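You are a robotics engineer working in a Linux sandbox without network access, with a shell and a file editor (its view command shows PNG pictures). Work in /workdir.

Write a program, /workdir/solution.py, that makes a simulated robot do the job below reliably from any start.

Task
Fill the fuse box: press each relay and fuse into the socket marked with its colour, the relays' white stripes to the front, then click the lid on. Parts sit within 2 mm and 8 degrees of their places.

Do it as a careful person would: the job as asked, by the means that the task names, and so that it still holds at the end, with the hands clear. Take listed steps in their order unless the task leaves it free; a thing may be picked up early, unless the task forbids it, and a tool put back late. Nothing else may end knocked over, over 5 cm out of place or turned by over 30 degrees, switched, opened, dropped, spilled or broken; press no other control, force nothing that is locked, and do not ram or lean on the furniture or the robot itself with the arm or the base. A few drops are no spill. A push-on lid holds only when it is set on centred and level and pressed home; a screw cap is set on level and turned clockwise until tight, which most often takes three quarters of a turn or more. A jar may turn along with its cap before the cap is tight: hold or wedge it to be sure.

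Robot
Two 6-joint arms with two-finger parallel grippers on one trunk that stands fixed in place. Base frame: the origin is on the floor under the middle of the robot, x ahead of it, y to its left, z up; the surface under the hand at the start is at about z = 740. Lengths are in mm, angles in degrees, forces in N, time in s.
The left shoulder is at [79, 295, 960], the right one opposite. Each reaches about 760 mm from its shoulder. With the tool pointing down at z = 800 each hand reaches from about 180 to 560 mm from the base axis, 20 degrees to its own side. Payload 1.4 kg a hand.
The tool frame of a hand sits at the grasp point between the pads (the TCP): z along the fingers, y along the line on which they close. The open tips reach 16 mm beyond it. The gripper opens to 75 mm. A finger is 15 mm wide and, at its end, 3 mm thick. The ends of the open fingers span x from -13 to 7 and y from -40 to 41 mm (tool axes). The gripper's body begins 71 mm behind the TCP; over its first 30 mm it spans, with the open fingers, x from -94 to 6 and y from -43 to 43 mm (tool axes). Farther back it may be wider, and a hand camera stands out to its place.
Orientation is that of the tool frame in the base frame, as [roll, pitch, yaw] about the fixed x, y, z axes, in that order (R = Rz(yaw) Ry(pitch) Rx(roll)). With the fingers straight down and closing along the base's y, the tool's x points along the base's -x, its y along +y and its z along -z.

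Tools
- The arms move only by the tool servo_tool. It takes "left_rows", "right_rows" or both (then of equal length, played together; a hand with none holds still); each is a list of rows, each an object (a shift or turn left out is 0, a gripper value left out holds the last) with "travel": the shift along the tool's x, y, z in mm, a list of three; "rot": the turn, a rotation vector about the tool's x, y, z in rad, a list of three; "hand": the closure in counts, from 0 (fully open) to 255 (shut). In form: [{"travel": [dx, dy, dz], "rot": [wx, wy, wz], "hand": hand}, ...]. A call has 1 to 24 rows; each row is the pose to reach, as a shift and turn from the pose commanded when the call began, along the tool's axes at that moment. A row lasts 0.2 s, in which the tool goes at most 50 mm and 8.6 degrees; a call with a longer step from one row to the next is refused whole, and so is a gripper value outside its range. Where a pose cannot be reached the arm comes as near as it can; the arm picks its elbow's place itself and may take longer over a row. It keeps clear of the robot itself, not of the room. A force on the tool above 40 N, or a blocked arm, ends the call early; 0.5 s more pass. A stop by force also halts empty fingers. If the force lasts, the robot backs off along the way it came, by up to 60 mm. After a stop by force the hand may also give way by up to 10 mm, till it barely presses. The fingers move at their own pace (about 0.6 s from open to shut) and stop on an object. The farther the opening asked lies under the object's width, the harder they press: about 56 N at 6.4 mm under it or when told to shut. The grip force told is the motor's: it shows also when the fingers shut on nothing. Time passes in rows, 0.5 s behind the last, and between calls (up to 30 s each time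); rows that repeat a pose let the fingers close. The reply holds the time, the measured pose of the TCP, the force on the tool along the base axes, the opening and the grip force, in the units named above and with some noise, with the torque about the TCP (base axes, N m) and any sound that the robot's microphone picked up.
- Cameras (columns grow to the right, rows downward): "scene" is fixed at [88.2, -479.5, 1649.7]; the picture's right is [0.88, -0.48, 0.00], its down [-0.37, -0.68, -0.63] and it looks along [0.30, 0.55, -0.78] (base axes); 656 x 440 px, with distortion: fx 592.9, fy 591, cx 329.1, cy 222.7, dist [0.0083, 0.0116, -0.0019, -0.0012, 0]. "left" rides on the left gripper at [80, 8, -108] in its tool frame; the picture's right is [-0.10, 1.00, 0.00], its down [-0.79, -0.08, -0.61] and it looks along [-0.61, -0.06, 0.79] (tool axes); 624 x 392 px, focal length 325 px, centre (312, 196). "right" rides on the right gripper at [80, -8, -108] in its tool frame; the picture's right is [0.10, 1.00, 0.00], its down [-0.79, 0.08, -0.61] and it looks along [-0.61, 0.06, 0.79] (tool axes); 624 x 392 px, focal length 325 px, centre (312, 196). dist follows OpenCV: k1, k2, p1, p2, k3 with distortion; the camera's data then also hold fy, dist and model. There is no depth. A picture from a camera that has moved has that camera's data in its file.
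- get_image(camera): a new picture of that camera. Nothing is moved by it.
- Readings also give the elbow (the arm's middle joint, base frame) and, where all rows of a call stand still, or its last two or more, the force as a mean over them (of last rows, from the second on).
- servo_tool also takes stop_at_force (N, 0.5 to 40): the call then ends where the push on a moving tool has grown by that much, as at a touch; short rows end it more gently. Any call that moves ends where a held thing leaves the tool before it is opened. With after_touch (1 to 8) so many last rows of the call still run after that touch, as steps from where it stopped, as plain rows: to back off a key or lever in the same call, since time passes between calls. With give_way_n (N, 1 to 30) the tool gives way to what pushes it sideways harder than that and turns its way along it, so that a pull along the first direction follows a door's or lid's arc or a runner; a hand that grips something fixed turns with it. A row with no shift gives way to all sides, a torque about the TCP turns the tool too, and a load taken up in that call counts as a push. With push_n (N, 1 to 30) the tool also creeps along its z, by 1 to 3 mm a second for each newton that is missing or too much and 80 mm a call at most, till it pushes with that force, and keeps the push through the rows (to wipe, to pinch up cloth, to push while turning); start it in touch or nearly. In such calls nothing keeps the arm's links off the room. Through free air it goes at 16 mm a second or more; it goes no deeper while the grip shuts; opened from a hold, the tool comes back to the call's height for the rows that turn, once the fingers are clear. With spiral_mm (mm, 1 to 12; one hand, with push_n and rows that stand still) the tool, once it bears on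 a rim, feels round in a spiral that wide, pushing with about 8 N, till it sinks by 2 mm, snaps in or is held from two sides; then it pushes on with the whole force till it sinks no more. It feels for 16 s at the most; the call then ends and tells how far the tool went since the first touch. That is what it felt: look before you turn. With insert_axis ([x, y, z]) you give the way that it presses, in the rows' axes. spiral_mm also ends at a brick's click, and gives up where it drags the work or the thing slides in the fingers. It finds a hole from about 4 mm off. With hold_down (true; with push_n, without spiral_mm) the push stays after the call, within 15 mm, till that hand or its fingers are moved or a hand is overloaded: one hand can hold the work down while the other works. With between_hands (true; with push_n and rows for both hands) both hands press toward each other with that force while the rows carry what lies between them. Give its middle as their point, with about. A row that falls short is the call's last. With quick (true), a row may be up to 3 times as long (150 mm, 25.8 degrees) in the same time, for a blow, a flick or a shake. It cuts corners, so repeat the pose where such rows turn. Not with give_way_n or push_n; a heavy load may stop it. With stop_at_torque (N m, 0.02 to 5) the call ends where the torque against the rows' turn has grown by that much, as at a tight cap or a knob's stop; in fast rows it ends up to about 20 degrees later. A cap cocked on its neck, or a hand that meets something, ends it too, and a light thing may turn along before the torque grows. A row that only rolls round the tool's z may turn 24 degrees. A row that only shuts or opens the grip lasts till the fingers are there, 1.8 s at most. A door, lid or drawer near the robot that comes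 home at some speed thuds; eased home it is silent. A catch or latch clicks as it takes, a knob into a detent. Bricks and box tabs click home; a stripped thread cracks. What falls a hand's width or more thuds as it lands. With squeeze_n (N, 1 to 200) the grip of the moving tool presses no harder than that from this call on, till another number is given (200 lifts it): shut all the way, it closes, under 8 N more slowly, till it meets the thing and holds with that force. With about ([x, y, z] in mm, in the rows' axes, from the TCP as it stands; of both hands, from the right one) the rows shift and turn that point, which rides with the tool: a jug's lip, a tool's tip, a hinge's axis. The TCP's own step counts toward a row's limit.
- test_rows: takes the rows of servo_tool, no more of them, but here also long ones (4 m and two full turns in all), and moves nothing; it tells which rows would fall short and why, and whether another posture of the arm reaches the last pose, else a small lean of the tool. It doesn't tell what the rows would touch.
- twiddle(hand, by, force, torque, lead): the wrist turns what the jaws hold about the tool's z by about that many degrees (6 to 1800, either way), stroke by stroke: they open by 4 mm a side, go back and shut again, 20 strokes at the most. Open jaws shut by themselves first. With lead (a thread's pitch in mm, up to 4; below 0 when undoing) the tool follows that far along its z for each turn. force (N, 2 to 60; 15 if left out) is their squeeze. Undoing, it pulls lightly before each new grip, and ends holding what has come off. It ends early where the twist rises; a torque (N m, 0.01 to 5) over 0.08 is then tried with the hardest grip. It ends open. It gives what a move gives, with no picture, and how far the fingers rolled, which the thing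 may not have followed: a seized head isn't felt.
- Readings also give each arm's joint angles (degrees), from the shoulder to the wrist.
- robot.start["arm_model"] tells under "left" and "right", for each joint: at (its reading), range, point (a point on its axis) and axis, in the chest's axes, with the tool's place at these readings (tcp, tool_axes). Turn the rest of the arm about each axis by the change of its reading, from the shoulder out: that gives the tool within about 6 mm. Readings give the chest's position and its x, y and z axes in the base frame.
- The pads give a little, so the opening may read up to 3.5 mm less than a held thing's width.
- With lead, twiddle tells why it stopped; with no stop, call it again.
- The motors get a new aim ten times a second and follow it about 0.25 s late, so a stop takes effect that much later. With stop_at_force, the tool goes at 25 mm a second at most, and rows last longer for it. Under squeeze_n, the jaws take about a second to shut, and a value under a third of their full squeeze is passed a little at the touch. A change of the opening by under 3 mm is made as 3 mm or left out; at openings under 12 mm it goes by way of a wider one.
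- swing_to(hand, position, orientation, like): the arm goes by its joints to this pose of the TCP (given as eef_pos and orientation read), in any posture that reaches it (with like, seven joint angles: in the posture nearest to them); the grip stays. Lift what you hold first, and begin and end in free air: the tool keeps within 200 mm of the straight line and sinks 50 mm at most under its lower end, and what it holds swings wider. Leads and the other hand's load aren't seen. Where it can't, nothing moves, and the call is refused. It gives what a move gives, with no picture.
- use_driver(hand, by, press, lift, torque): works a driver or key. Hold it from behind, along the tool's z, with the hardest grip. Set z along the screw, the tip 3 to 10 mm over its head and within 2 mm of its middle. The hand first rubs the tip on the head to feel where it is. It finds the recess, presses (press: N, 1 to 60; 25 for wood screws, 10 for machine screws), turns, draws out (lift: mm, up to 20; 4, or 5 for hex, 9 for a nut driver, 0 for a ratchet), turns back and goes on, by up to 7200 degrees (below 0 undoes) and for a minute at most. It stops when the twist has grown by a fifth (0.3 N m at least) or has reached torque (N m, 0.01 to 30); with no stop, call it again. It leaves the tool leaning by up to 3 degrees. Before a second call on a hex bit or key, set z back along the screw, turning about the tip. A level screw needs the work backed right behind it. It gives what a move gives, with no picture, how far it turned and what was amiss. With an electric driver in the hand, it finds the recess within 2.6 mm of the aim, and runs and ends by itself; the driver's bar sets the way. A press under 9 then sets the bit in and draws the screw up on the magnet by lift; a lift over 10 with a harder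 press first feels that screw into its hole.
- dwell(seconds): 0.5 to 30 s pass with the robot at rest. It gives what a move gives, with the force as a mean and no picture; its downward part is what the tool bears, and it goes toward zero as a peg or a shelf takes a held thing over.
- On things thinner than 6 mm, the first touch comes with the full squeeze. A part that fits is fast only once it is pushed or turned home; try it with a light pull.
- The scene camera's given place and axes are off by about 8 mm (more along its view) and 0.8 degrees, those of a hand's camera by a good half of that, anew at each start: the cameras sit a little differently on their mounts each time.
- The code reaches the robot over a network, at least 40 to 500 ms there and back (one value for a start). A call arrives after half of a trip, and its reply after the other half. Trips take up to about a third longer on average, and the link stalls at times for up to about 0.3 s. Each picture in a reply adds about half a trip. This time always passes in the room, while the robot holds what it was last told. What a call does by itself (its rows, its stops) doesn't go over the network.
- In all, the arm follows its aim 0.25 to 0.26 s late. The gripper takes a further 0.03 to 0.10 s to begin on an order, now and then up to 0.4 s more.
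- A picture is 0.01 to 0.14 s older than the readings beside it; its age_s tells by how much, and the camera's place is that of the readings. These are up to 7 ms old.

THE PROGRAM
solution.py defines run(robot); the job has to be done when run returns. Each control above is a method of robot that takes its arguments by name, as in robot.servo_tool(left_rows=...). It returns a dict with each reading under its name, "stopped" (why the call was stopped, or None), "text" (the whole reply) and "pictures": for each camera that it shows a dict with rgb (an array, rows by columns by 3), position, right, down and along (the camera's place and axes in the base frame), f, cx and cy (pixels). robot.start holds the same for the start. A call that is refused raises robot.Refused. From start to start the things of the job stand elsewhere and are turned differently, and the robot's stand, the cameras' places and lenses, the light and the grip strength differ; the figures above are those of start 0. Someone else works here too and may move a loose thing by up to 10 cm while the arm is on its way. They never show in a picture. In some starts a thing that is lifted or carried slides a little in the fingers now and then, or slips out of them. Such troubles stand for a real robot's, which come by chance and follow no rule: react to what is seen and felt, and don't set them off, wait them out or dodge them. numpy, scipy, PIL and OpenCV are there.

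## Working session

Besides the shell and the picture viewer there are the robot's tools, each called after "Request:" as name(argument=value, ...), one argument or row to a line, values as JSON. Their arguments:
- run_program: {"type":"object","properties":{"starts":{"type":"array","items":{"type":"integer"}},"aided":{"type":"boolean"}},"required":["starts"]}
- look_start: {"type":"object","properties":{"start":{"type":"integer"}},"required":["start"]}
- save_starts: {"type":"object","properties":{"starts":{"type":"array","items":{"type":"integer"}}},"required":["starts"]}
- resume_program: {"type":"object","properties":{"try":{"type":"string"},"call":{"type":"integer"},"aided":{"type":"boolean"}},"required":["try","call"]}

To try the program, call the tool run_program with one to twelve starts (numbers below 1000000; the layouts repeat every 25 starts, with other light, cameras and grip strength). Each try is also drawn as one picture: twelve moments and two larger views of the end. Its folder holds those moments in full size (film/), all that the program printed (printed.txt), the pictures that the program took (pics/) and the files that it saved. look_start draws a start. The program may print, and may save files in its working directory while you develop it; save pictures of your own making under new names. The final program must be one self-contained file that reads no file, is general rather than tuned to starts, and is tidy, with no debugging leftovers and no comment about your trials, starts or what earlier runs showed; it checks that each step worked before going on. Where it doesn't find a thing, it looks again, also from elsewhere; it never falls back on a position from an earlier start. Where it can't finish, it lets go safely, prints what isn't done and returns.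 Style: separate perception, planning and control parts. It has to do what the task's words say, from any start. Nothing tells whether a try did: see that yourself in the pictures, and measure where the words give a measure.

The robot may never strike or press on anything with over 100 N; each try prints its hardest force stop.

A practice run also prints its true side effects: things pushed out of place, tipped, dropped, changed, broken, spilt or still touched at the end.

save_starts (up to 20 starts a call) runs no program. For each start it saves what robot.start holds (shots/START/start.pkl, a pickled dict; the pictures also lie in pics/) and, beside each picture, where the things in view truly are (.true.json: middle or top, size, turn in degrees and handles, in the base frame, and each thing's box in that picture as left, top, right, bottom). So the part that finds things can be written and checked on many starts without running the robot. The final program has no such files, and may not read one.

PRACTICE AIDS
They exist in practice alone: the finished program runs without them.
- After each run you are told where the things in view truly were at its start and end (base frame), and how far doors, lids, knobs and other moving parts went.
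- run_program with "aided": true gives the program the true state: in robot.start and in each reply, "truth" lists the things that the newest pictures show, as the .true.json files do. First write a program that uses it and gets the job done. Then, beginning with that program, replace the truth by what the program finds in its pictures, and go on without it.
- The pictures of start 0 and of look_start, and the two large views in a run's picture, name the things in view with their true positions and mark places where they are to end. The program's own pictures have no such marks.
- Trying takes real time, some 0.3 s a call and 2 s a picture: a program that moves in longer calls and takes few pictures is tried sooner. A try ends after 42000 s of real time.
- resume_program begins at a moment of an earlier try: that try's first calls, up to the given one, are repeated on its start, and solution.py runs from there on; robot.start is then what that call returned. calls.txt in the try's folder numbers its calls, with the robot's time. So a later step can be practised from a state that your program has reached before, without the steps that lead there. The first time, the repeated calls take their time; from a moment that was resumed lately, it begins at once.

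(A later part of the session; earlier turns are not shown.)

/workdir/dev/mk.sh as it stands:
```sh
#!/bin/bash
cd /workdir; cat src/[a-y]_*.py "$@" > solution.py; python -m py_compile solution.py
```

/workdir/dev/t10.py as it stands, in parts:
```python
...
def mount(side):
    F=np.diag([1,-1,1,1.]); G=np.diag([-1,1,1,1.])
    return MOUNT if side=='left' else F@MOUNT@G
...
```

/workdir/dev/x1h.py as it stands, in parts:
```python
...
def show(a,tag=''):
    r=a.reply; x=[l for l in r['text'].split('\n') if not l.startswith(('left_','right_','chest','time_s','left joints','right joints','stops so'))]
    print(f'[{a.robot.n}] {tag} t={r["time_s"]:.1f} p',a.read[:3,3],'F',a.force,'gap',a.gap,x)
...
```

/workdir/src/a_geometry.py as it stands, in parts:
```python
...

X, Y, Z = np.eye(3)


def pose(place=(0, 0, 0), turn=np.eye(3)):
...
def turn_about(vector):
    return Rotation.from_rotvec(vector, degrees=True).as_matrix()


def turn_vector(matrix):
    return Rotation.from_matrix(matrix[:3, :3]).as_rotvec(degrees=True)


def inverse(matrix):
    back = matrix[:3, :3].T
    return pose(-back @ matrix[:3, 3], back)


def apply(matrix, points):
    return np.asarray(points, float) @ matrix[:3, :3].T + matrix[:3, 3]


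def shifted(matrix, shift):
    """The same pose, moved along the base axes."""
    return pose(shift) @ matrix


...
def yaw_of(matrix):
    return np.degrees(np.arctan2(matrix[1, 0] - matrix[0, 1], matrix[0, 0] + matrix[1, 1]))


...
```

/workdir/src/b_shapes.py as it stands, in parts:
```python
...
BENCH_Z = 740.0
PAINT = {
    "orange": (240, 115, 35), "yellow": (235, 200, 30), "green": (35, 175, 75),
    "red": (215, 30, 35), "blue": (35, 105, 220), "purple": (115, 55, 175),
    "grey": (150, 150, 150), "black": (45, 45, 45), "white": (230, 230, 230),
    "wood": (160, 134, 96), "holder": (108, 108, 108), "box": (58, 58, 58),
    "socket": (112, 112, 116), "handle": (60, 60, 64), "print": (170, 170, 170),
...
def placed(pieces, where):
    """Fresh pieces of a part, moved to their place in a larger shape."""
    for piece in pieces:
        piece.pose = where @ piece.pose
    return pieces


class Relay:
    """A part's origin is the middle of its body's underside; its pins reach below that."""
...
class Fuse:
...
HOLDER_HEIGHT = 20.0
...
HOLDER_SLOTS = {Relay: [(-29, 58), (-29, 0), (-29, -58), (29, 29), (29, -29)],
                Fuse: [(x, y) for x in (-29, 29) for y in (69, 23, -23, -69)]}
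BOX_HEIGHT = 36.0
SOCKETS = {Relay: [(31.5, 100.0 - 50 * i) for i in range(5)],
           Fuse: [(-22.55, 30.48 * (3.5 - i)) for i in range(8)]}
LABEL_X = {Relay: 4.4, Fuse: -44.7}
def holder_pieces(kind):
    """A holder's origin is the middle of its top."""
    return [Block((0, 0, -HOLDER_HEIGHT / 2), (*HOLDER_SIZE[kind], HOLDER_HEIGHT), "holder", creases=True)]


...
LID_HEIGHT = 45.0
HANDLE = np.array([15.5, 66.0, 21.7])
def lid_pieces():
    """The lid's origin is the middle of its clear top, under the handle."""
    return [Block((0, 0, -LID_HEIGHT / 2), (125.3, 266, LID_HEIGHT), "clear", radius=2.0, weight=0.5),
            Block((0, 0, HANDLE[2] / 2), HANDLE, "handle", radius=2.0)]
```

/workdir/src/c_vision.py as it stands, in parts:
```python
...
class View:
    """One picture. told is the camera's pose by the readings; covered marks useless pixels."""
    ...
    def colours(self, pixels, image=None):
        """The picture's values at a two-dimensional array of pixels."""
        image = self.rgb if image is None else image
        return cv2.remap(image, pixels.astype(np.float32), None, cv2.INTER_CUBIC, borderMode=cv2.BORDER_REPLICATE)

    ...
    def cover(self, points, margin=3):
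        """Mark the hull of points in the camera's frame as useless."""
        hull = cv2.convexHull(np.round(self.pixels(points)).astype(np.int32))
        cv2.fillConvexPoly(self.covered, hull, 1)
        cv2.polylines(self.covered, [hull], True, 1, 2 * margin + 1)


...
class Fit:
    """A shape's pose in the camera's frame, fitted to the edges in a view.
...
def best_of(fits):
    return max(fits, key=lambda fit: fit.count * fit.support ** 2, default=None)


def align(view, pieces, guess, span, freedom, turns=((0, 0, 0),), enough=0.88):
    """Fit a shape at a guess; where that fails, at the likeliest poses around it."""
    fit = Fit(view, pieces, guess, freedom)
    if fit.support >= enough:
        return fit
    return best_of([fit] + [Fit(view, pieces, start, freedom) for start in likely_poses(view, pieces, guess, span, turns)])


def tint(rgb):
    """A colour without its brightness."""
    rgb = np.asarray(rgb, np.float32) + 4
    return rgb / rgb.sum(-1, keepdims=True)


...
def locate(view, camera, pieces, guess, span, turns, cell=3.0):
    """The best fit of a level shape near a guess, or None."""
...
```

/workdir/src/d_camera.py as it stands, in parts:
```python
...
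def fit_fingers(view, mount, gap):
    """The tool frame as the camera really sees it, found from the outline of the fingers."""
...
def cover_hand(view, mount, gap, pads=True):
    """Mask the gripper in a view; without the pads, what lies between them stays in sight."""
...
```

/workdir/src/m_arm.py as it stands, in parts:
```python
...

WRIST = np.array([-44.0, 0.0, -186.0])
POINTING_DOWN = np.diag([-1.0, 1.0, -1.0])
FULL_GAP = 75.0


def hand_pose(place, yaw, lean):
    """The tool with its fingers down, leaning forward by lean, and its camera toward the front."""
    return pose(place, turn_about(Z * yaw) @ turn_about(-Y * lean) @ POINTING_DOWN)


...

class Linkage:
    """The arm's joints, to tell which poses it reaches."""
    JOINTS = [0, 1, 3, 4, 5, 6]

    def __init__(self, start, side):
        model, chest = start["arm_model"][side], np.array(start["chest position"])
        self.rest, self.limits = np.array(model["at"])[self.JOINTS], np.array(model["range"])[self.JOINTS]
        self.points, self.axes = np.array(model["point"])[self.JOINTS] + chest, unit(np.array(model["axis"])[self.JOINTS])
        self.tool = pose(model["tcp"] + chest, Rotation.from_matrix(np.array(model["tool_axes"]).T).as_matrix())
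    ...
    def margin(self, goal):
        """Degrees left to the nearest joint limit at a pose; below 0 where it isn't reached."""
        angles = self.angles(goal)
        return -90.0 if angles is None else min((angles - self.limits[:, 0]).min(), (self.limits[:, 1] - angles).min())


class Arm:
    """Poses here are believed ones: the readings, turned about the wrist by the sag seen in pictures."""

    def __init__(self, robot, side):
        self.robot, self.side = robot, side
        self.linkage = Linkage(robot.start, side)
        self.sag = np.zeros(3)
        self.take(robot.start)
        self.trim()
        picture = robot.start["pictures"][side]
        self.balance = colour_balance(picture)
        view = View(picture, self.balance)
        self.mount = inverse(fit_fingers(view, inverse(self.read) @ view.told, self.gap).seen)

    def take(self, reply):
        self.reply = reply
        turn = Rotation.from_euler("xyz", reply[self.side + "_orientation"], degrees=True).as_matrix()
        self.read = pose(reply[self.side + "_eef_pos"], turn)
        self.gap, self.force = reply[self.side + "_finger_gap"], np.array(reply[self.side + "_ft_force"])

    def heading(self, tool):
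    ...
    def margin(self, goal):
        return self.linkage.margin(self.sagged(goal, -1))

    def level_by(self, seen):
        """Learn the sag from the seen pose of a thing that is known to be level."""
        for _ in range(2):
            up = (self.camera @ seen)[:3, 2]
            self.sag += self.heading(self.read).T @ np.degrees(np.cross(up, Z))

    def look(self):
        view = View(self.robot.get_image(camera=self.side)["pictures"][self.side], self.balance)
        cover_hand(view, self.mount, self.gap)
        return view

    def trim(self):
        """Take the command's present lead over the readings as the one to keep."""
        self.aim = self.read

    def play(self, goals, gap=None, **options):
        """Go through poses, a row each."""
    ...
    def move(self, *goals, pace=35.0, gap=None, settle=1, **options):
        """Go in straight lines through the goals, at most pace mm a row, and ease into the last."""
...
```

```bash
cd /workdir; cat > src/e_colours.py <<'E'
# ======================================================================================
# Perception: colours
# ======================================================================================

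def patch(view, seen, middle, size):
    """The colours on a rectangle across a shape's z; None where much of it is out of sight."""
    steps = np.linspace(-0.5, 0.5, 11)
    grid = np.stack(np.meshgrid(steps * size[0], steps * size[1], 0.0), -1).reshape(-1, 3)
    pixels = view.pixels(apply(seen, grid + middle))
    usable = view.usable(pixels)
    return np.maximum(view.colours(pixels[None])[0][usable], 0) if usable.mean() > 0.75 else None


def name_colour(kind, colours, white):
    """Which of a kind's colours a lettered patch has; a white patch nearby tells grey from black."""
    if colours is None or white is None:
        return None
    vivid = np.median(colours[np.argsort(np.ptp(colours, axis=1))[len(colours) // 2:]], axis=0)
    name = min(kind.colours, key=lambda name: np.linalg.norm(tint(vivid) - tint(PAINT[name])))
    if name in ("grey", "black"):
        return "grey" if np.percentile(colours.mean(1), 25) > 0.45 * np.median(white) else "black"
    return name


def label_colour(view, seen, kind, y):
    """The colour that the box's label asks for at the socket at y."""
    label = patch(view, seen, (LABEL_X[kind], y, 0), (7, 34 if kind is Relay else 20))
    return name_colour(kind, label, patch(view, seen, (14.1, y, 0), (1.5, 16)) if kind is Relay else label)


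def part_colour(view, seen, kind):
    top = patch(view, seen, (0, 0, kind.height), (kind.length - 4, kind.width - 4))
    return name_colour(kind, top, patch(view, seen, (-9.7, 0, kind.height), (2, 16)) if kind is Relay else top)


E
cat > src/f_things.py <<'E'
# ======================================================================================
# Perception: what stands where
# ======================================================================================

LOOSE_RISE = 8.0
ALL_TURNS = np.arange(-49, 50, 7)


class Seat:
    """A socket or a holder's slot.

    label is the colour that a socket asks for, holds that of the part in it, rise how far that part is above home.
    """

    def __init__(self, thing, kind, place, holds=None):
        self.thing, self.kind, self.place = thing, kind, place
        self.label, self.holds, self.rise = None, holds, 0.0

    def __str__(self):
        return f"{self.kind.name} socket {SOCKETS[self.kind].index(self.place) + 1} ({self.label})"

    @property
    def done(self):
        return self.holds is not None and self.holds == self.label and not self.rise

    def local(self, rise=None):
        return pose((*self.place, self.rise if rise is None else rise))

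    def pose(self, arm, rise=None):
        return self.thing.pose(arm) @ self.local(rise)


class Thing:
    """Something that stands level. Each arm keeps its own sighting: the pose, and its sag at that time."""

    def __init__(self, name, body, expected):
        self.name, self.body, self.latest = name, body, pose(expected)
        self.seats, self.sightings = [], {}

    def pieces(self, without=None):
        parts = [placed(seat.kind.pieces(seat.holds), seat.local())
                 for seat in self.seats if seat.holds and seat is not without]
        return sum(parts, self.body())

    def pose(self, arm):
        return self.sightings[arm.side][0] if arm.side in self.sightings else self.latest

    def attend(self, arm):
        """Give the arm the sag that goes with its sighting."""
        if arm.side in self.sightings:
            arm.sag = self.sightings[arm.side][1].copy()

    def fit(self, arm, view, span=130.0, without=None):
        """Its fit in a view, at its last pose or else within span of that; None where it doesn't show."""
        pieces, guess = self.pieces(without), self.pose(arm)
        fit = align(view, pieces, inverse(arm.camera) @ guess, (14, 14, 14), (8, 8, 8, 2, 2, 2))
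        if span and (fit.support < 0.85 or arm.side not in self.sightings):
            fit = best_of(filter(None, [fit, locate(view, arm.camera, pieces, guess, span, ALL_TURNS - yaw_of(guess))]))
        return fit if fit.support > 0.62 and fit.count > 60 else None

    def sight(self, arm, view, **options):
        """Fit it in a view and keep the result."""
        fit = self.fit(arm, view, **options)
        if fit:
            arm.level_by(fit.seen)
            self.latest = arm.camera @ fit.seen
            self.sightings[arm.side] = self.latest, arm.sag.copy()
        return fit


def make_box():
    box = Thing("fuse box", box_pieces, (520, 40, BENCH_Z + BOX_HEIGHT))
    box.seats = [Seat(box, kind, place) for kind in (Relay, Fuse) for place in SOCKETS[kind]]
    return box


def make_holder(kind):
    holder = Thing(kind.name + " holder", lambda: holder_pieces(kind),
                   (440, 280 if kind is Relay else -230, BENCH_Z + HOLDER_HEIGHT))
    holder.seats = [Seat(holder, kind, place, "some " + kind.name) for place in HOLDER_SLOTS[kind]]
    return holder


def make_lid():
    return Thing("lid", lid_pieces, (590, 330, BENCH_Z + LID_HEIGHT))


def read_labels(box, view, fit):
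    for seat in box.seats:
        seat.label = seat.label or label_colour(view, fit.seen, seat.kind, seat.place[1])
    return all(seat.label for seat in box.seats)


def read_slots(holder, view, fit):
    """Note which part is in each slot that shows; true once all are known."""
    for seat in holder.seats:
        if seat.holds and seat.holds not in seat.kind.colours:
            seen = fit.seen @ seat.local()
            colour = part_colour(view, seen, seat.kind)
            if colour:
                there = Fit(view, seat.kind.pieces(colour), seen, (1, 1, 0.5, 1, 1, 2), reaches=(3, 2)).support > 0.6
                seat.holds = colour if there else None
    return all(seat.holds in (None, *seat.kind.colours) for seat in holder.seats)


class Load:
    """What a hand holds. grip is its pose in the tool frame; the pads leave it free along x and z and about y."""

    def __init__(self, pieces, width, grip):
        self.pieces, self.width = pieces, width
        pitch = turn_vector(grip[:3, :3] @ POINTING_DOWN)[1]
        self.first = self.grip = pose(grip[:3, 3] * (1, 0, 1), turn_about(Y * pitch) @ POINTING_DOWN)

    def track(self, arm, view):
        """Find it between the fingers, where it may have slid, and mask it in the view."""
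        cover_hand(view, arm.mount, self.width + 1, pads=False)
        fit = align(view, self.pieces, inverse(arm.mount) @ self.first, (9, 0, 9), (1.5, 1, 1.5, 1, 3, 1),
                    turns=np.outer((0, -7, 7, -14, 14), Y), enough=0.82)
        if fit.support > 0.55:
            self.grip = arm.mount @ fit.seen
        cover_hand(view, arm.mount, arm.gap)
        if self.pieces[0].colour != "clear":
            corners = self.pieces[0].corners()
            view.cover(apply(inverse(arm.mount) @ self.grip, np.r_[corners, corners * (0.8, 0.8, 1) - Z * Fuse.pins]))
        return fit

    def tool_for(self, place):
        return place @ inverse(self.grip)


E
python - <<'E'
s=open('src/m_arm.py').read()
a=s.index('WRIST = '); b=s.index('class Linkage'); c=s.index('class Arm:')
geo='''POINTING_DOWN = np.diag([-1.0, 1.0, -1.0])


'''+s[s.index('def hand_pose'):b]
link=s[b:c]
s=s[:a]+'''WRIST = np.array([-44.0, 0.0, -186.0])
FULL_GAP = 75.0


'''+link+s[c:]
s=s.replace('''        self.sag = np.zeros(3)
''','''        self.sag = 3.5 * Y
''').replace('''        view = View(picture, self.balance)
        self.mount = inverse(fit_fingers(view, inverse(self.read) @ view.told, self.gap).seen)
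''','''        view = View(picture, self.balance)
        self.told_mount, self.mount_fits = inverse(self.read) @ view.told, []
        self.calibrate(view)

    def calibrate(self, view):
        """Find the camera's place on the hand; the best of the first few pictures counts."""
        self.mount_fits.append(fit_fingers(view, self.told_mount, self.gap))
        self.mount = inverse(best_of(self.mount_fits).seen)
''').replace('''        cover_hand(view, self.mount, self.gap)
        return view''','''        if len(self.mount_fits) < 4 and self.gap > FULL_GAP - 2:
            self.calibrate(view)
        cover_hand(view, self.mount, self.gap)
        return view''')
open('src/m_arm.py','w').write(s)
g=open('src/a_geometry.py').read()
g=g.replace('X, Y, Z = np.eye(3)\n','X, Y, Z = np.eye(3)\nPOINTING_DOWN = np.diag([-1.0, 1.0, -1.0])\n')
g+=geo.split('\n\n\n',1)[1]
open('src/a_geometry.py','w').write(g)
E
cat > src/k_plan.py <<'E'
# ======================================================================================
# Planning
# ======================================================================================

TRAVEL_Z = 860.0
LEANS = (20, 24, 28, 32, 36)
ROOM = 36.0


def at_height(tool, z):
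    return shifted(tool, Z * (z - tool[2, 3]))


def grasp_of(kind, lean):
    """The tool in a part's frame: the fingertips end a little above its underside."""
    return hand_pose((0, 0, 21.0 if kind is Relay else 20.5), 0, lean)


def lid_grasp(lean):
    """The tool in the lid's frame: the fingertips are on the ends of the handle."""
    return hand_pose((-5, 0, 19.5), 0, lean)


def room_at(arm, tools, height=TRAVEL_Z):
    """The least joint margin at these poses and on the way up from them."""
    return min(arm.margin(each) for tool in tools for each in (tool, at_height(tool, height)))


def choose_lean(arm, places, grasp, leans=LEANS, height=TRAVEL_Z):
    """The most upright hand that has room at all the places, else the one with the most room; and that room."""
    options = []
    for lean in leans:
        room = room_at(arm, [place @ grasp(lean) for place in places], height)
        if room >= ROOM:
            return lean, room
        options.append((room, lean))
    return max(options)[::-1]


def viewpoint(arm, target, distance=300.0):
    """A pose from which a point shows clear of the fingers; None where the arm reaches none."""
    out = target - arm.linkage.points[0]
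    ahead = arm.mount[:3, 3] + distance * turn_about(-Y * 21) @ Z
    for lean in (0, 10, 20, 30, 38):
        for share in (0, 0.5, 1):
            turn = hand_pose((0, 0, 0), share * np.degrees(np.arctan2(out[1], out[0])), lean)
            tool = shifted(turn, target - apply(turn, ahead))
            if tool[2, 3] >= TRAVEL_Z and arm.margin(tool) > 12:
                return tool
    return None


def search_targets(arm, near):
    """Points to look at for a thing: where it is expected, around there, then all the bench on that arm's side."""
    side = 1 if arm.side == "left" else -1
    bench = [np.array([x, side * y, near[2]]) for x in (380, 560) for y in (0, 200, 400)]
    around = [near + shift for shift in (0 * X, 70 * side * Y, -50 * X, -70 * side * Y, 50 * X)]
    return around[:2] + sorted(around[2:] + bench, key=lambda point: np.linalg.norm(point - near))


class Carry:
    """One arm takes a part from a seat to a socket."""

    def __init__(self, arm, source, socket):
        self.arm, self.source, self.socket = arm, source, socket
        self.lean, self.room = choose_lean(arm, [source.pose(arm), socket.pose(arm, 0)],
                                           lambda lean: grasp_of(source.kind, lean))

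    @property
    def ease(self):
        return min(self.room, ROOM) - 0.3 * self.lean


def best_carry(arms, source, socket):
    return max((Carry(arm, source, socket) for arm in arms), key=lambda carry: carry.ease)


def plan_part(arms, box, source, socket):
    """The carries that bring a part to its socket: one, or two by way of a free socket that both arms reach."""
    direct = best_carry(arms, source, socket)
    if direct.room >= ROOM - 6:
        return [direct]
    stops = [seat for seat in box.seats if seat.kind is socket.kind and not seat.holds and seat is not socket]
    stops = sorted(stops, key=lambda seat: abs(seat.pose(arms[0])[1, 3]))[:2]
    routes = [[direct]] + [[best_carry(arms, source, stop), best_carry(arms, stop, socket)] for stop in stops]
    route = max(routes, key=lambda carries: min(carry.ease for carry in carries))
    return route if min(carry.room for carry in route) > 8 else None


def plan_next(arms, box, holders):
    """The next carry, or None. Parts that rest in the box come first, then those that must change hands."""
    for seat in box.seats:
        if seat.holds and not seat.done:
            sockets = [seat] if seat.holds == seat.label else \
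                [other for other in box.seats if other.label == seat.holds and other.kind is seat.kind and not other.holds]
            carries = [best_carry(arms, seat, socket) for socket in sockets]
            return max(carries, key=lambda carry: (carry.room > 8, abs(carry.socket.pose(carry.arm)[1, 3])), default=None)
    for holder in holders:
        kind = holder.seats[0].kind
        sockets = [seat for seat in box.seats if seat.kind is kind and not seat.holds]
        for socket in sorted(sockets, key=lambda seat: -abs(seat.pose(arms[0])[1, 3] - holder.latest[1, 3])):
            for source in holder.seats:
                route = source.holds == socket.label and plan_part(arms, box, source, socket)
                if route:
                    return route[0]
    return None


E
cat > src/p_skills.py <<'E'
# ======================================================================================
# Control: the steps of the job
# ======================================================================================

ENTRY_TILT = 8.0
ENTRY_OFFSETS = (2.5, 2.5, 4.5, 0.5, 2.5, 6.5, -1.5, 3.5, 1.5, 8.5, -3.5, 2.5)


class Setback(Exception):
    """A step didn't work."""


def clicked(reply):
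    return any(word in str(reply.get("heard")) for word in ("snap", "click"))


class Worker:
    def __init__(self, robot):
        self.arms = [Arm(robot, "left"), Arm(robot, "right")]
        self.box, self.holders, self.lid = make_box(), [make_holder(Relay), make_holder(Fuse)], make_lid()

    def arm_near(self, place):
        return self.arms[int(place[1, 3] < 0)]

    def travel(self, arm, goal, gap=None, height=TRAVEL_Z):
        """Rise, cross over everything and come down to the goal, with the other hand out of the way."""
        for other in self.arms:
            if other is not arm and abs(other.goal[1, 3] - goal[1, 3]) < 330:
                self.park(other)
        start = arm.goal
        if np.linalg.norm((goal - start)[:2, 3]) < 12:
            return arm.move(goal, gap=gap)
        return arm.move(at_height(start, max(start[2, 3], height)), at_height(goal, max(goal[2, 3], height)), goal, gap=gap)

    def park(self, arm):
        rest = hand_pose((330, 360 if arm.side == "left" else -360, 930), 0, 10)
        arm.move(at_height(arm.goal, max(arm.goal[2, 3], TRAVEL_Z)), rest)

    def find(self, thing, arms=None, read=None):
        """Look for a thing from one place after another, till it is found and read has all it needs."""
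        first = self.arm_near(thing.latest)
        for arm in arms or sorted(self.arms, key=lambda arm: arm is not first):
            found, targets = None, search_targets(arm, thing.pose(arm)[:3, 3])
            while targets:
                target = targets.pop(0)
                tool = viewpoint(arm, target)
                if tool is None:
                    continue
                self.travel(arm, tool)
                view = arm.look()
                fit = thing.sight(arm, view, span=160 + np.linalg.norm(target - thing.pose(arm)[:3, 3]))
                if fit and (read is None or read(thing, view, fit)):
                    return
                if fit and not found:
                    found, targets = fit, search_targets(arm, thing.pose(arm)[:3, 3])
        raise Setback(f"the {thing.name} wasn't found")

    def survey(self):
        for arm in self.arms:
            self.find(self.box, [arm], read_labels if arm is self.arms[-1] else None)
        for holder in self.holders:
            self.find(holder, read=read_slots)

    # Taking hold

    def take(self, arm, thing, local, grasp, width):
        """Close in on something that sits in a thing, looking twice on the way, and grip it; gives its grip."""
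        thing.attend(arm)
        for height in (60, 26):
            before = thing.pose(arm) @ local @ grasp
            self.travel(arm, shifted(before, Z * height), gap=min(width + 16, FULL_GAP))
            if not thing.sight(arm, arm.look()):
                self.find(thing, [arm])
            arm.trim()
            if np.linalg.norm((thing.pose(arm) @ local @ grasp - before)[:3, 3]) > height / 2.5:
                raise Setback(f"the {thing.name} has moved")
        goal = thing.pose(arm) @ local @ grasp
        arm.move(goal, pace=12)
        grip = inverse(arm.tool) @ thing.pose(arm) @ local
        if arm.tool[2, 3] - goal[2, 3] < 6:
            arm.grip(0)
            if abs(arm.gap - width + 1) < 3:
                return grip
        self.let_go(arm, width)
        raise Setback(f"the fingers missed at the {thing.name}")

    def let_go(self, arm, width, height=45):
        arm.grip(min(width + 15, FULL_GAP))
        arm.move(shifted(arm.goal, Z * height), pace=14)

    def watch(self, arm, load):
        """A picture with the load found and masked in it."""
        if arm.gap < load.width - 4:
            raise Setback("it slipped out of the fingers")
        view = arm.look()
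        load.track(arm, view)
        return view

    def line_up(self, arm, load):
        """See the load and the box in one picture, so that the next move sets one right to the other."""
        if not self.box.sight(arm, self.watch(arm, load), span=40):
            raise Setback("the fuse box doesn't show")
        arm.trim()

    def held_in_box(self, arm, load):
        """The load's pose in the box's frame, while it bears on the box."""
        fit = self.box.fit(arm, self.watch(arm, load), span=0)
        return inverse(fit.seen) @ inverse(arm.mount) @ load.grip if fit else None

    def press(self, arm, home):
        """Push straight down, harder and harder, till it clicks; then ease off."""
        for depth in range(12, 48, 5):
            reply = arm.move(shifted(home, -Z * depth), pace=4, settle=0)
            if clicked(reply) or reply["stopped"] or arm.force[2] > 33:
                break
        eased = arm.move(home, pace=8, settle=0)
        return clicked(reply) or clicked(eased)

    # Relays and fuses

    def enter(self, arm, load, socket):
        """Set the front pins down behind their holes, then draw them in while the part comes upright."""
        toe = pose((-0.4 * socket.kind.length, 0, -socket.kind.pins))

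        def tool(depth, back=0.0, tilt=0.0):
            place = socket.pose(arm, 0) @ pose(toe[:3, 3] * X + (back, 0, -depth), turn_about(-Y * tilt))
            return load.tool_for(place @ inverse(toe))

        self.box.attend(arm)
        self.travel(arm, tool(-26, 0, ENTRY_TILT))
        self.line_up(arm, load)
        for back in ENTRY_OFFSETS:
            arm.move(tool(-20, back, ENTRY_TILT), tool(-8, back, ENTRY_TILT), pace=8)
            self.line_up(arm, load)
            down = [tool(depth, back, ENTRY_TILT) for depth in (-6, -4, -2, 0, 1, 1.5)]
            draw = [tool(2, back - 9 * share, ENTRY_TILT) for share in (0.2, 0.4, 0.6, 0.8, 1, 1)]
            right = [tool(2.5 + 2.5 * share, back - 9 + 5 * share ** 2, ENTRY_TILT - (ENTRY_TILT + 1) * share)
                     for share in (0.2, 0.4, 0.6, 0.8, 1, 1)]
            arm.play(down + draw + right + [tool(6, back - 2.5)] * 2)
            place = self.held_in_box(arm, load)
            if place is not None and place[2, 3] < 9.8:
                return tool(socket.kind.pins, back - 2.5)
            arm.move(tool(-4, back - 2.5), pace=5, settle=0)
        raise Setback(f"the part doesn't go into {socket}")

    def check_seat(self, arm, socket):
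        """Measure how far the part in a socket stands above home."""
        view = arm.look()
        fit = self.box.sight(arm, view, span=40, without=socket)
        if not fit:
            return
        pieces = socket.kind.pieces(socket.holds)
        fits = [Fit(view, pieces, fit.seen @ socket.local(rise), (0.6, 0.6, 2, 1.5, 1.5, 1.5), reaches=(5, 3, 2))
                for rise in (0, 4, LOOSE_RISE)]
        part = best_of(fits)
        if part.support > 0.55:
            rise = (inverse(fit.seen) @ part.seen)[2, 3]
            socket.rise = rise if rise > 2 else 0.0

    def carry(self, carry):
        arm, source, socket = carry.arm, carry.source, carry.socket
        kind, colour = source.kind, source.holds
        grip = self.take(arm, source.thing, source.local(), grasp_of(kind, carry.lean), kind.width)
        load = Load(kind.pieces(colour), kind.width, grip)
        if source is socket:
            home = load.tool_for(socket.pose(arm, 0))
        else:
            source.holds, source.rise = None, 0.0
            arm.move(shifted(arm.goal, Z * 22), pace=9, settle=0)
            home = self.enter(arm, load, socket)
            socket.holds, socket.rise = colour, LOOSE_RISE
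        if colour == socket.label and self.press(arm, home):
            socket.rise = 0.0
        self.let_go(arm, kind.width)
        self.check_seat(arm, socket)

    # The lid

    def close_lid(self):
        self.find(self.lid)
        seat = pose((-0.5, 0, LID_ON))
        height = self.box.latest[2, 3] + Relay.height + LID_HEIGHT + 35
        options = [(choose_lean(arm, [self.lid.pose(arm), self.box.pose(arm) @ seat], lid_grasp, (26, 30, 34, 38, 42, 46), height), arm)
                   for arm in self.arms]
        (lean, _), arm = max(options, key=lambda option: option[0][1])
        load = Load(lid_pieces(), HANDLE[1], self.take(arm, self.lid, np.eye(4), lid_grasp(lean), HANDLE[1]))

        def tool(above):
            return load.tool_for(shifted(self.box.pose(arm) @ seat, Z * above))

        rim = LID_HEIGHT - LID_ON
        arm.move(shifted(arm.goal, Z * 20), pace=9, settle=0)
        self.box.attend(arm)
        self.travel(arm, tool(rim + 36), height=height)
        self.line_up(arm, load)
        arm.move(tool(rim + 8), pace=10)
        self.line_up(arm, load)
        arm.move(tool(0), pace=3)
        print(self.held_in_box(arm, load))
        done = self.press(arm, tool(0))
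        print(self.held_in_box(arm, load))
        self.let_go(arm, HANDLE[1])
        arm.look()
        return done


LID_ON = 32.0


E
cat > src/y_run.py <<'E'
def run(robot):
    worker = Worker(robot)
    worker.survey()
    setbacks = 0
    while setbacks < 6:
        carry = plan_next(worker.arms, worker.box, worker.holders)
        if carry is None:
            break
        try:
            worker.carry(carry)
        except Setback as setback:
            print(setback)
            setbacks += 1
    worker.close_lid()
    for arm in worker.arms:
        worker.park(arm)
E
cat > dev/dbg.py <<'E'


# ---- dev instrumentation
import pickle, time, traceback
np.set_printoptions(suppress=True,precision=2,linewidth=200)
LOG=[]; RB=[None]
class Rec:
    def __init__(s,robot): s.r=robot; s.start=robot.start; s.Refused=robot.Refused; s.last=robot.start; s.truth=robot.start.get('truth'); s.n=0
    def __getattr__(s,name):
        def call(**kw):
            r=getattr(s.r,name)(**kw); s.n+=1
            q=r
            if name=='get_image':
                q=dict(r); q['pictures']={c:{**p,'rgb':cv2.imencode('.png',p['rgb'])[1]} for c,p in r['pictures'].items()}
            LOG.append(dict(name=name,kw=kw,r=q,last=s.last,n=s.n))
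            if name=='get_image': s.truth=r.get('truth')
            elif name!='test_rows':
                s.last=r
                x=[l for l in r['text'].split('\n') if not l.startswith(('left_','right_','chest','time_s','left joints','right joints','stops so'))]
                if x: say('REPLY',x)
            return r
        return call
def P6(T): return np.r_[T[:3,3],turn_vector(T)]
def say(*a): print(f'[{RB[0].n} {RB[0].last["time_s"]:.0f}s]',*a,flush=True)
def hook(owner,name,after=None,before=None):
    isdict=isinstance(owner,dict); old=owner[name] if isdict else getattr(owner,name)
    def new(*a,**k):
        if before: before(*a,**k)
        r=old(*a,**k)
        if after: after(r,*a,**k)
        return r
    if isdict: owner[name]=new
    else: setattr(owner,name,new)
def mark(**k):
    if LOG: LOG[-1].setdefault('marks',[]).append(k)
def _sight(f,t,arm,view,**k):
    say('  see',t.name,arm.side,*((P6(t.latest),'sup %.2f'%f.support,f.count,'sag',arm.sag[:2]) if f else ('NONE',)))
    mark(what='sight',name=t.name,seen=f and f.seen,mount=arm.mount,camera=arm.camera,gap=arm.gap,seats=[(s.holds,s.rise) for s in t.seats])
hook(Thing,'sight',_sight)
def _track(f,l,arm,view):
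    say('  held',P6(inverse(l.first)@l.grip),'sup %.2f'%f.support,f.count)
    mark(what='track',first=l.first,grip=l.grip,mount=arm.mount,colour=l.pieces[0].colour,width=l.width)
hook(Load,'track',_track)
hook(Arm,'calibrate',lambda r,a,v: say('  mount',a.side,P6(inverse(a.told_mount)@inverse(a.mount_fits[-1].seen))[:3],'%.2f'%a.mount_fits[-1].support))
hook(Worker,'survey',lambda r,w: say('SURVEY',[s.label for s in w.box.seats],[[s.holds for s in h.seats] for h in w.holders]))
hook(Worker,'carry',before=lambda w,c: say('CARRY',c.arm.side,c.source.holds,'from',c.source.thing.name,c.source.place,'to',c.socket,'lean',c.lean,'room %.0f'%c.room))
hook(Worker,'held_in_box',lambda r,w,a,l: say('  inbox',None if r is None else P6(r),'F',a.force,'lead',(a.aim-a.read)[:3,3]))
hook(Worker,'take',lambda r,w,a,t,lo,g,*x,**k: say('  took',P6(g@r),'gap',a.gap))
hook(Worker,'press',lambda r,w,a,h: say('  pressed',r,[(e['n'],e['r'][a.side+'_ft_force'][2]) for e in LOG[-8:] if e['name']=='servo_tool']))
hook(Worker,'check_seat',lambda r,w,a,s: say('  seat',s,s.holds,'rise %.1f'%s.rise))
_run=run
def run(robot):
    RB[0]=Rec(robot); t0=time.process_time()
    try: _run(RB[0])
    finally:
        say('END cpu %.0f'%(time.process_time()-t0),'pictures',sum(e['name']=='get_image' for e in LOG))
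        pickle.dump(LOG,open('log.pkl','wb'))
E
dev/mk.sh dev/dbg.py
```

```text
(no output)
```

Request:
run_program(
  starts=[0],
  aided=true,
)

```text
start 0: the program crashed; ended at 257 s after 132 calls; force stops 0; side effects: fuse1 is still touched; picture: runs/014_start0/film.png
truly, at the start (base frame, mm): grey relay middle [420.0, 422.0, 767.0], turned -66.0 degrees; black relay middle [444.0, 369.0, 767.0], turned -66.0 degrees; purple relay middle [461.0, 472.0, 767.0], turned -66.0 degrees; black relay middle [485.0, 419.0, 767.0], turned -66.0 degrees; grey relay middle [397.0, 475.0, 767.0], turned -66.0 degrees; orange fuse middle [537.0, -113.0, 765.0], turned -89.0 degrees; yellow fuse middle [479.0, -114.0, 765.0], turned -89.0 degrees; blue fuse middle [538.0, -251.0, 765.0], turned -89.0 degrees; green fuse middle [480.0, -206.0, 765.0], turned -89.0 degrees; red fuse middle [538.0, -205.0, 765.0], turned -89.0 degrees; yellow fuse middle [479.0, -160.0, 765.0], turned -89.0 degrees; orange fuse middle [537.0, -159.0, 765.0], turned -89.0 degrees; green fuse middle [480.0, -252.0, 765.0], turned -89.0 degrees; fuse box lid middle [620.0, 428.0, 773.0], turned -93.0 degrees; relay holder middle [447.0, 434.0, 750.0], turned -66.0 degrees; scrap tray middle [405.0, -670.0, 754.0], turned -90.0 degrees
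truly, at the end (base frame, mm): grey relay middle [552.0, 220.0, 784.0], turned -90.0 degrees; black relay middle [552.0, 70.0, 783.0], turned -90.0 degrees; purple relay middle [552.0, 120.0, 783.0], turned -90.0 degrees; black relay middle [552.0, 170.0, 783.0], turned -90.0 degrees; grey relay middle [552.0, 20.0, 784.0], turned -90.0 degrees; orange fuse middle [537.0, -113.0, 765.0], turned -89.0 degrees; yellow fuse middle [495.0, 225.0, 805.0], turned -90.0 degrees; blue fuse middle [538.0, -251.0, 765.0], turned -89.0 degrees; green fuse middle [480.0, -206.0, 765.0], turned -89.0 degrees; yellow fuse middle [479.0, -160.0, 765.0], turned -89.0 degrees; orange fuse middle [537.0, -159.0, 765.0], turned -89.0 degrees; fuse box lid middle [620.0, 428.0, 773.0], turned -93.0 degrees; relay holder middle [447.0, 434.0, 750.0], turned -66.0 degrees; fuse holder middle [509.0, -183.0, 750.0], turned -89.0 degrees; leaflet middle [811.0, 94.0, 873.0], turned -90.0 degrees; scrap tray middle [405.0, -670.0, 754.0], turned -90.0 degrees
8]
[112 219s]   held [ 0.75  0.04 -0.2  -0.06 -1.55  0.02] sup 0.90 104
[112 219s]   inbox [31.53 99.88  7.98  0.42 -0.46 -0.04] F [ 3.8 -1.2  5.6] lead [ 0.31 -1.1  -1.43]
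[114 224s] REPLY ['heard: snap']
[115 226s]   pressed True [(108, -2.0), (109, 1.1), (111, 5.6), (113, 19.6), (114, 21.2), (115, -0.4)]
[118 230s]   see fuse box left [507.27 117.21 780.5   -0.    -0.    -1.86] sup 0.92 741 sag [-0.7   3.65]
[118 230s]   seat relay socket 1 (grey) grey rise 0.0
[118 230s] CARRY left yellow from fuse holder (-29, 69) to fuse socket 1 (yellow) lean 36 room 42
[121 236s]   see fuse holder left [ 495.62 -189.43  768.36   -0.      0.     -0.41] sup 0.80 405 sag [-0.38  3.13]
[124 242s]   see fuse holder left [ 494.62 -190.85  768.37   -0.      0.     -0.51] sup 0.85 419 sag [-0.34  3.24]
[126 247s]   took [-1.62  0.78 -0.87 -0.05  0.25 -0.25] gap 7.8
[129 253s]   held [ 1.95 -0.55 -4.35 -0.19 14.05 -1.03] sup 0.89 31
[129 253s]   see fuse box left [509.15 113.61 782.63   0.     0.    -1.14] sup 0.92 925 sag [-1.14  3.06]
[131 256s]   held [ 0.43 -0.05 -0.26 -0.59  1.57  0.18] sup 0.97 34
[131 256s]   see fuse box left [507.9  114.69 782.09   0.     0.    -0.83] sup 0.90 767 sag [-1.6   3.08]
[131 256s] END cpu 14 pictures 43
Traceback (most recent call last):
  File "solution.py", line 1250, in run
    try: _run(RB[0])
         ~~~~^^^^^^^
  File "solution.py", line 1190, in run
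    worker.carry(carry)
    ~~~~~~~~~~~~^^^^^^^
  File "solution.py", line 1225, in new
    r=old(*a,**k)
  File "solution.py", line 1141, in carry
    home = self.enter(arm, load, socket)
  File "solution.py", line 1110, in enter
    arm.play(down + draw + right + [tool(6, back - 2.5)] * 2)
    ~~~~~~~~^^^^^^^^^^^^^^^^^^^^^^^^^^^^^^^^^^^^^^^^^^^^^^^^^
  File "solution.py", line 947, in play
    self.take(self.robot.servo_tool(**{self.side + "_rows": rows}, **options))
              ~~~~~~~~~~~~~~~~~~~~~^^^^^^^^^^^^^^^^^^^^^^^^^^^^^^^^^^^^^^^^^^
  File "solution.py", line 1207, in call
    r=getattr(s.r,name)(**kw); s.n+=1
Refused: row 1 steps farther than a row can; nothing moved
```

```bash
cd /workdir; cut -c1-200 runs/014_start0/printed.txt | sed 's/  */ /g' | head -135
```

```text
[0 0s] mount left [-0.38 1.48 -2.41] 0.93
[0 0s] mount right [ 1.75 0.88 -3.17] 1.00
[2 3s] mount left [-0.36 1.3 -2.22] 0.96
[2 3s] see fuse box left [513.36 113.35 781.41 0. -0. -2.03] sup 0.99 542 sag [-0.12 3.56]
[5 13s] mount right [ 1.75 0.83 -3.14] 0.97
[5 13s] see fuse box right [515.48 121.42 780.49 -0. -0. -2.41] sup 0.98 561 sag [0.1 1.66]
[8 20s] mount right [ 1.73 0.76 -3.03] 1.00
[8 20s] see fuse box right [510.95 118.62 783.12 -0. -0. -2.2 ] sup 0.99 642 sag [0.54 2.96]
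[11 28s] mount left [-0.34 1.46 -2.34] 0.96
[11 28s] see relay holder left [442.91 430.63 761.6 0. -0. 21.82] sup 0.89 454 sag [-0.38 3.19]
[13 32s] mount left [-0.35 1.49 -2.48] 1.00
[13 32s] see relay holder left [437.19 431.6 762.42 0. 0. 21.99] sup 0.98 481 sag [-0.97 3.35]
[15 35s] mount right [ 1.74 0.88 -3.17] 1.00
[15 35s] see fuse holder right [ 505.41 -178.49 760.36 -0. 0. -1.24] sup 0.98 336 sag [1.67 1.1 ]
[17 39s] see fuse holder right [ 502.26 -177.88 760.57 0. -0. -1.4 ] sup 0.97 420 sag [1.3 1.57]
[17 39s] SURVEY ['grey', 'black', 'purple', 'black', 'grey', 'yellow', 'yellow', 'blue', 'green', 'red', 'yellow', 'yellow', 'green'] [['grey', 'grey', 'black', 'purple', 'black'], ['yellow', 'yellow'
[17 39s] CARRY left grey from relay holder (-29, 58) to relay socket 5 (grey) lean 28 room 42
[19 42s] see relay holder left [435.79 430.82 764.62 0. 0. 22.59] sup 0.96 622 sag [-1.75 3.78]
[21 44s] see relay holder left [436.39 429.4 764.72 0. 0. 22.37] sup 0.92 627 sag [-1.88 3.77]
[23 49s] took [-0.7 -0.18 0.09 0.31 0.07 -0.29] gap 27.0
[27 58s] held [ 1.43 0.23 -0.81 0.19 -1.68 -0.17] sup 0.96 103
[27 58s] see fuse box left [512.54 114.49 782.53 0. -0. -1.15] sup 1.00 386 sag [-0.74 3.14]
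[29 61s] held [ 0.2 0.21 -0.38 0.18 -1.23 -0.14] sup 0.92 99
[29 61s] see fuse box left [512.68 114.89 782.52 -0. 0. -1.23] sup 1.00 529 sag [-0.65 3.16]
[31 67s] held [ 0.49 0.2 0.12 0.14 -2.81 0.09] sup 0.95 104
[31 67s] inbox [ 31.37 -100.1 8.76 0.07 -1.33 0.51] F [-0.2 -0.7 4.9] lead [-0.87 -0.2 -1.15]
[33 72s] REPLY ['heard: snap']
[34 73s] pressed True [(28, 2.3), (30, 4.9), (32, 17.9), (33, 19.4), (34, -0.1)]
[37 77s] see fuse box left [515.01 114.62 781.93 -0. 0. -1.3 ] sup 0.90 319 sag [-0.54 2.97]
[37 77s] seat relay socket 5 (grey) grey rise 0.0
[37 77s] CARRY left black from relay holder (-29, -58) to relay socket 4 (black) lean 24 room 41
[39 82s] see relay holder left [439.22 430.58 763.48 -0. -0. 22.12] sup 0.97 505 sag [-1.15 3.26]
[41 84s] see relay holder left [439.05 430.64 763.39 0. 0. 22.11] sup 0.91 548 sag [-1.21 3.38]
[43 88s] took [ 0.53 0.31 -0.35 -0.16 -0.07 -0.14] gap 27.0
[46 94s] held [-0.25 0.2 0.48 0.28 0.39 -0.23] sup 0.98 108
[46 94s] see fuse box left [511.88 115.15 782.24 0. -0. -1.32] sup 0.95 640 sag [-0.71 3.12]
[48 97s] held [-0.23 0.21 0.48 0.24 0.33 -0.14] sup 0.96 106
[48 97s] see fuse box left [511.59 115.67 781.98 0. -0. -1.23] sup 0.95 809 sag [-0.81 3.27]
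[50 102s] held [-0.35 0.3 0.76 0.34 -0.03 -0.22] sup 0.91 102
[50 102s] inbox [ 31.57 -49.97 9.26 0.43 -0.54 0.09] F [ 0.7 -1.1 3.2] lead [-0.15 0.08 -2.25]
[52 107s] REPLY ['heard: snap']
[53 109s] pressed True [(47, 1.4), (49, 3.2), (51, 19.2), (52, 19.0), (53, 1.3)]
[56 113s] see fuse box left [512.28 116.38 782.94 -0. 0. -1.46] sup 0.94 637 sag [-0.47 3.31]
[56 113s] seat relay socket 4 (black) black rise 0.0
[56 113s] CARRY left purple from relay holder (29, 29) to relay socket 3 (purple) lean 20 room 40
[58 118s] see relay holder left [436.89 431.26 763.97 0. 0. 22.09] sup 0.96 318 sag [-1.48 3.56]
[60 120s] see relay holder left [435.24 431.74 764.02 -0. -0. 22.29] sup 0.94 413 sag [-1.52 3.87]
[62 125s] took [ 1.28 0.74 0.51 -0.08 -0.53 -0.16] gap 27.3
[65 131s] held [-0.03 0.11 0.96 0.95 0.1 -0.18] sup 0.81 93
[65 131s] see fuse box left [510.02 115.3 781.14 0. -0. -1.53] sup 0.94 866 sag [-0.83 3.37]
[67 133s] held [ 0.61 -0.09 0.14 0.68 0.85 -0.29] sup 0.83 96
[67 133s] see fuse box left [510.65 116.18 781.44 -0. 0. -1.39] sup 0.94 1097 sag [-0.79 3.36]
[69 139s] held [ 0.4 -0.15 0.37 0.56 0.69 -0.4 ] sup 0.94 109
[69 139s] inbox [31.91 -0.51 7.49 -0.36 -0.55 0.2 ] F [ 4.8 -3. 5. ] lead [-0.59 0.21 -0.57]
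[71 144s] REPLY ['heard: snap']
[72 146s] pressed True [(66, 1.4), (68, 5.0), (70, 19.0), (71, 20.2), (72, -1.1)]
[75 149s] see fuse box left [510.41 116.56 781.68 -0. 0. -1.63] sup 0.92 871 sag [-0.64 3.53]
[75 149s] seat relay socket 3 (purple) purple rise 0.0
[75 149s] CARRY left black from relay holder (29, -29) to relay socket 2 (black) lean 20 room 45
[77 154s] see relay holder left [438.84 433.06 763.4 -0. -0. 22.16] sup 0.95 215 sag [-1.23 3.19]
[79 156s] see relay holder left [437.92 434.32 763.59 -0. -0. 22.18] sup 0.95 285 sag [-1.08 3.35]
[81 160s] took [-1.42 0.02 -1.31 0.14 0.05 -0.04] gap 27.0
[84 166s] held [ 0.55 0.19 1.19 0.21 -0.25 -0.22] sup 1.00 113
[84 166s] see fuse box left [509.08 116.35 780.83 0. -0. -1.47] sup 0.91 795 sag [-0.95 3.42]
[86 169s] held [ 0.45 0.16 1.19 0.13 -0.12 -0.2 ] sup 0.96 108
[86 169s] see fuse box left [509.5 116.61 780.65 0. 0. -1.33] sup 0.94 937 sag [-1.02 3.35]
[88 174s] held [ 0.33 0.28 1.35 0.31 -0.31 -0.29] sup 0.88 100
[88 174s] inbox [31.4 50.08 8.06 0.15 -0.42 0.37] F [ 4.7 -0.9 4.5] lead [-0.08 0.49 -1.13]
[90 179s] REPLY ['heard: snap']
[91 181s] pressed True [(85, 0.7), (87, 4.5), (89, 20.6), (90, 22.7), (91, -0.1)]
[94 185s] see fuse box left [508.51 116.99 781.26 -0. 0. -1.62] sup 0.91 802 sag [-0.79 3.7 ]
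[94 185s] seat relay socket 2 (black) black rise 0.0
[94 185s] CARRY left grey from relay holder (-29, 0) to relay socket 1 (grey) lean 20 room 48
[96 189s] see relay holder left [438.17 430.29 763.19 0. 0. 22.06] sup 0.97 336 sag [-1.34 3.35]
[98 191s] see relay holder left [438.23 430.34 763.13 0. 0. 22.04] sup 0.94 362 sag [-1.35 3.35]
[100 195s] took [ 0.56 -0.1 0.82 -0.05 -0.12 -0.04] gap 27.0
[103 201s] held [-0.18 0.22 0.22 0.26 -1.14 -0.11] sup 0.98 110
[103 201s] see fuse box left [508.51 117.02 780.07 0. 0. -1.57] sup 0.94 762 sag [-1.03 3.39]
[105 203s] held [ 0.74 0.1 -0.21 0.08 -1.53 -0.06] sup 0.96 110
[105 203s] see fuse box left [508.12 117.2 780.05 -0. -0. -1.6 ] sup 0.93 748 sag [-0.97 3.46]
[107 209s] held [ 0.94 -0.01 -0.35 0.03 -1.58 0.25] sup 0.85 100
[107 209s] inbox [ 31.15 101.65 11.13 0.89 0.23 0.17] F [ 0.1 -0.3 8.3] lead [ 0.33 -0.6 -3.82]
[110 214s] held [ 0.09 0.19 0.09 0.21 -1.21 -0.23] sup 0.96 107
[110 214s] see fuse box left [507.64 115.51 780.13 -0. -0. -1.85] sup 0.94 765 sag [-0.94 3.38]
[112 219s] held [ 0.75 0.04 -0.2 -0.06 -1.55 0.02] sup 0.90 104
[112 219s] inbox [31.53 99.88 7.98 0.42 -0.46 -0.04] F [ 3.8 -1.2 5.6] lead [ 0.31 -1.1 -1.43]
[114 224s] REPLY ['heard: snap']
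[115 226s] pressed True [(108, -2.0), (109, 1.1), (111, 5.6), (113, 19.6), (114, 21.2), (115, -0.4)]
[118 230s] see fuse box left [507.27 117.21 780.5 -0. -0. -1.86] sup 0.92 741 sag [-0.7 3.65]
[118 230s] seat relay socket 1 (grey) grey rise 0.0
[118 230s] CARRY left yellow from fuse holder (-29, 69) to fuse socket 1 (yellow) lean 36 room 42
[121 236s] see fuse holder left [ 495.62 -189.43 768.36 -0. 0. -0.41] sup 0.80 405 sag [-0.38 3.13]
[124 242s] see fuse holder left [ 494.62 -190.85 768.37 -0. 0. -0.51] sup 0.85 419 sag [-0.34 3.24]
[126 247s] took [-1.62 0.78 -0.87 -0.05 0.25 -0.25] gap 7.8
[129 253s] held [ 1.95 -0.55 -4.35 -0.19 14.05 -1.03] sup 0.89 31
[129 253s] see fuse box left [509.15 113.61 782.63 0. 0. -1.14] sup 0.92 925 sag [-1.14 3.06]
[131 256s] held [ 0.43 -0.05 -0.26 -0.59 1.57 0.18] sup 0.97 34
[131 256s] see fuse box left [507.9 114.69 782.09 0. 0. -0.83] sup 0.90 767 sag [-1.6 3.08]
[131 256s] END cpu 14 pictures 43
Traceback (most recent call last):
 File "solution.py", line 1250, in run
 try: _run(RB[0])
 ~~~~^^^^^^^
 File "solution.py", line 1190, in run
 worker.carry(carry)
 ~~~~~~~~~~~~^^^^^^^
 File "solution.py", line 1225, in new
 r=old(*a,**k)
 File "solution.py", line 1141, in carry
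 home = self.enter(arm, load, socket)
 File "solution.py", line 1110, in enter
 arm.play(down + draw + right + [tool(6, back - 2.5)] * 2)
 ~~~~~~~~^^^^^^^^^^^^^^^^^^^^^^^^^^^^^^^^^^^^^^^^^^^^^^^^^
 File "solution.py", line 947, in play
 self.take(self.robot.servo_tool(**{self.side + "_rows": rows}, **options))
 ~~~~~~~~~~~~~~~~~~~~~^^^^^^^^^^^^^^^^^^^^^^^^^^^^^^^^^^^^^^^^^^
 File "solution.py", line 1207, in call
 r=getattr(s.r,name)(**kw); s.n+=1
Refused: row 1 steps farther than a row can; nothing moved
```

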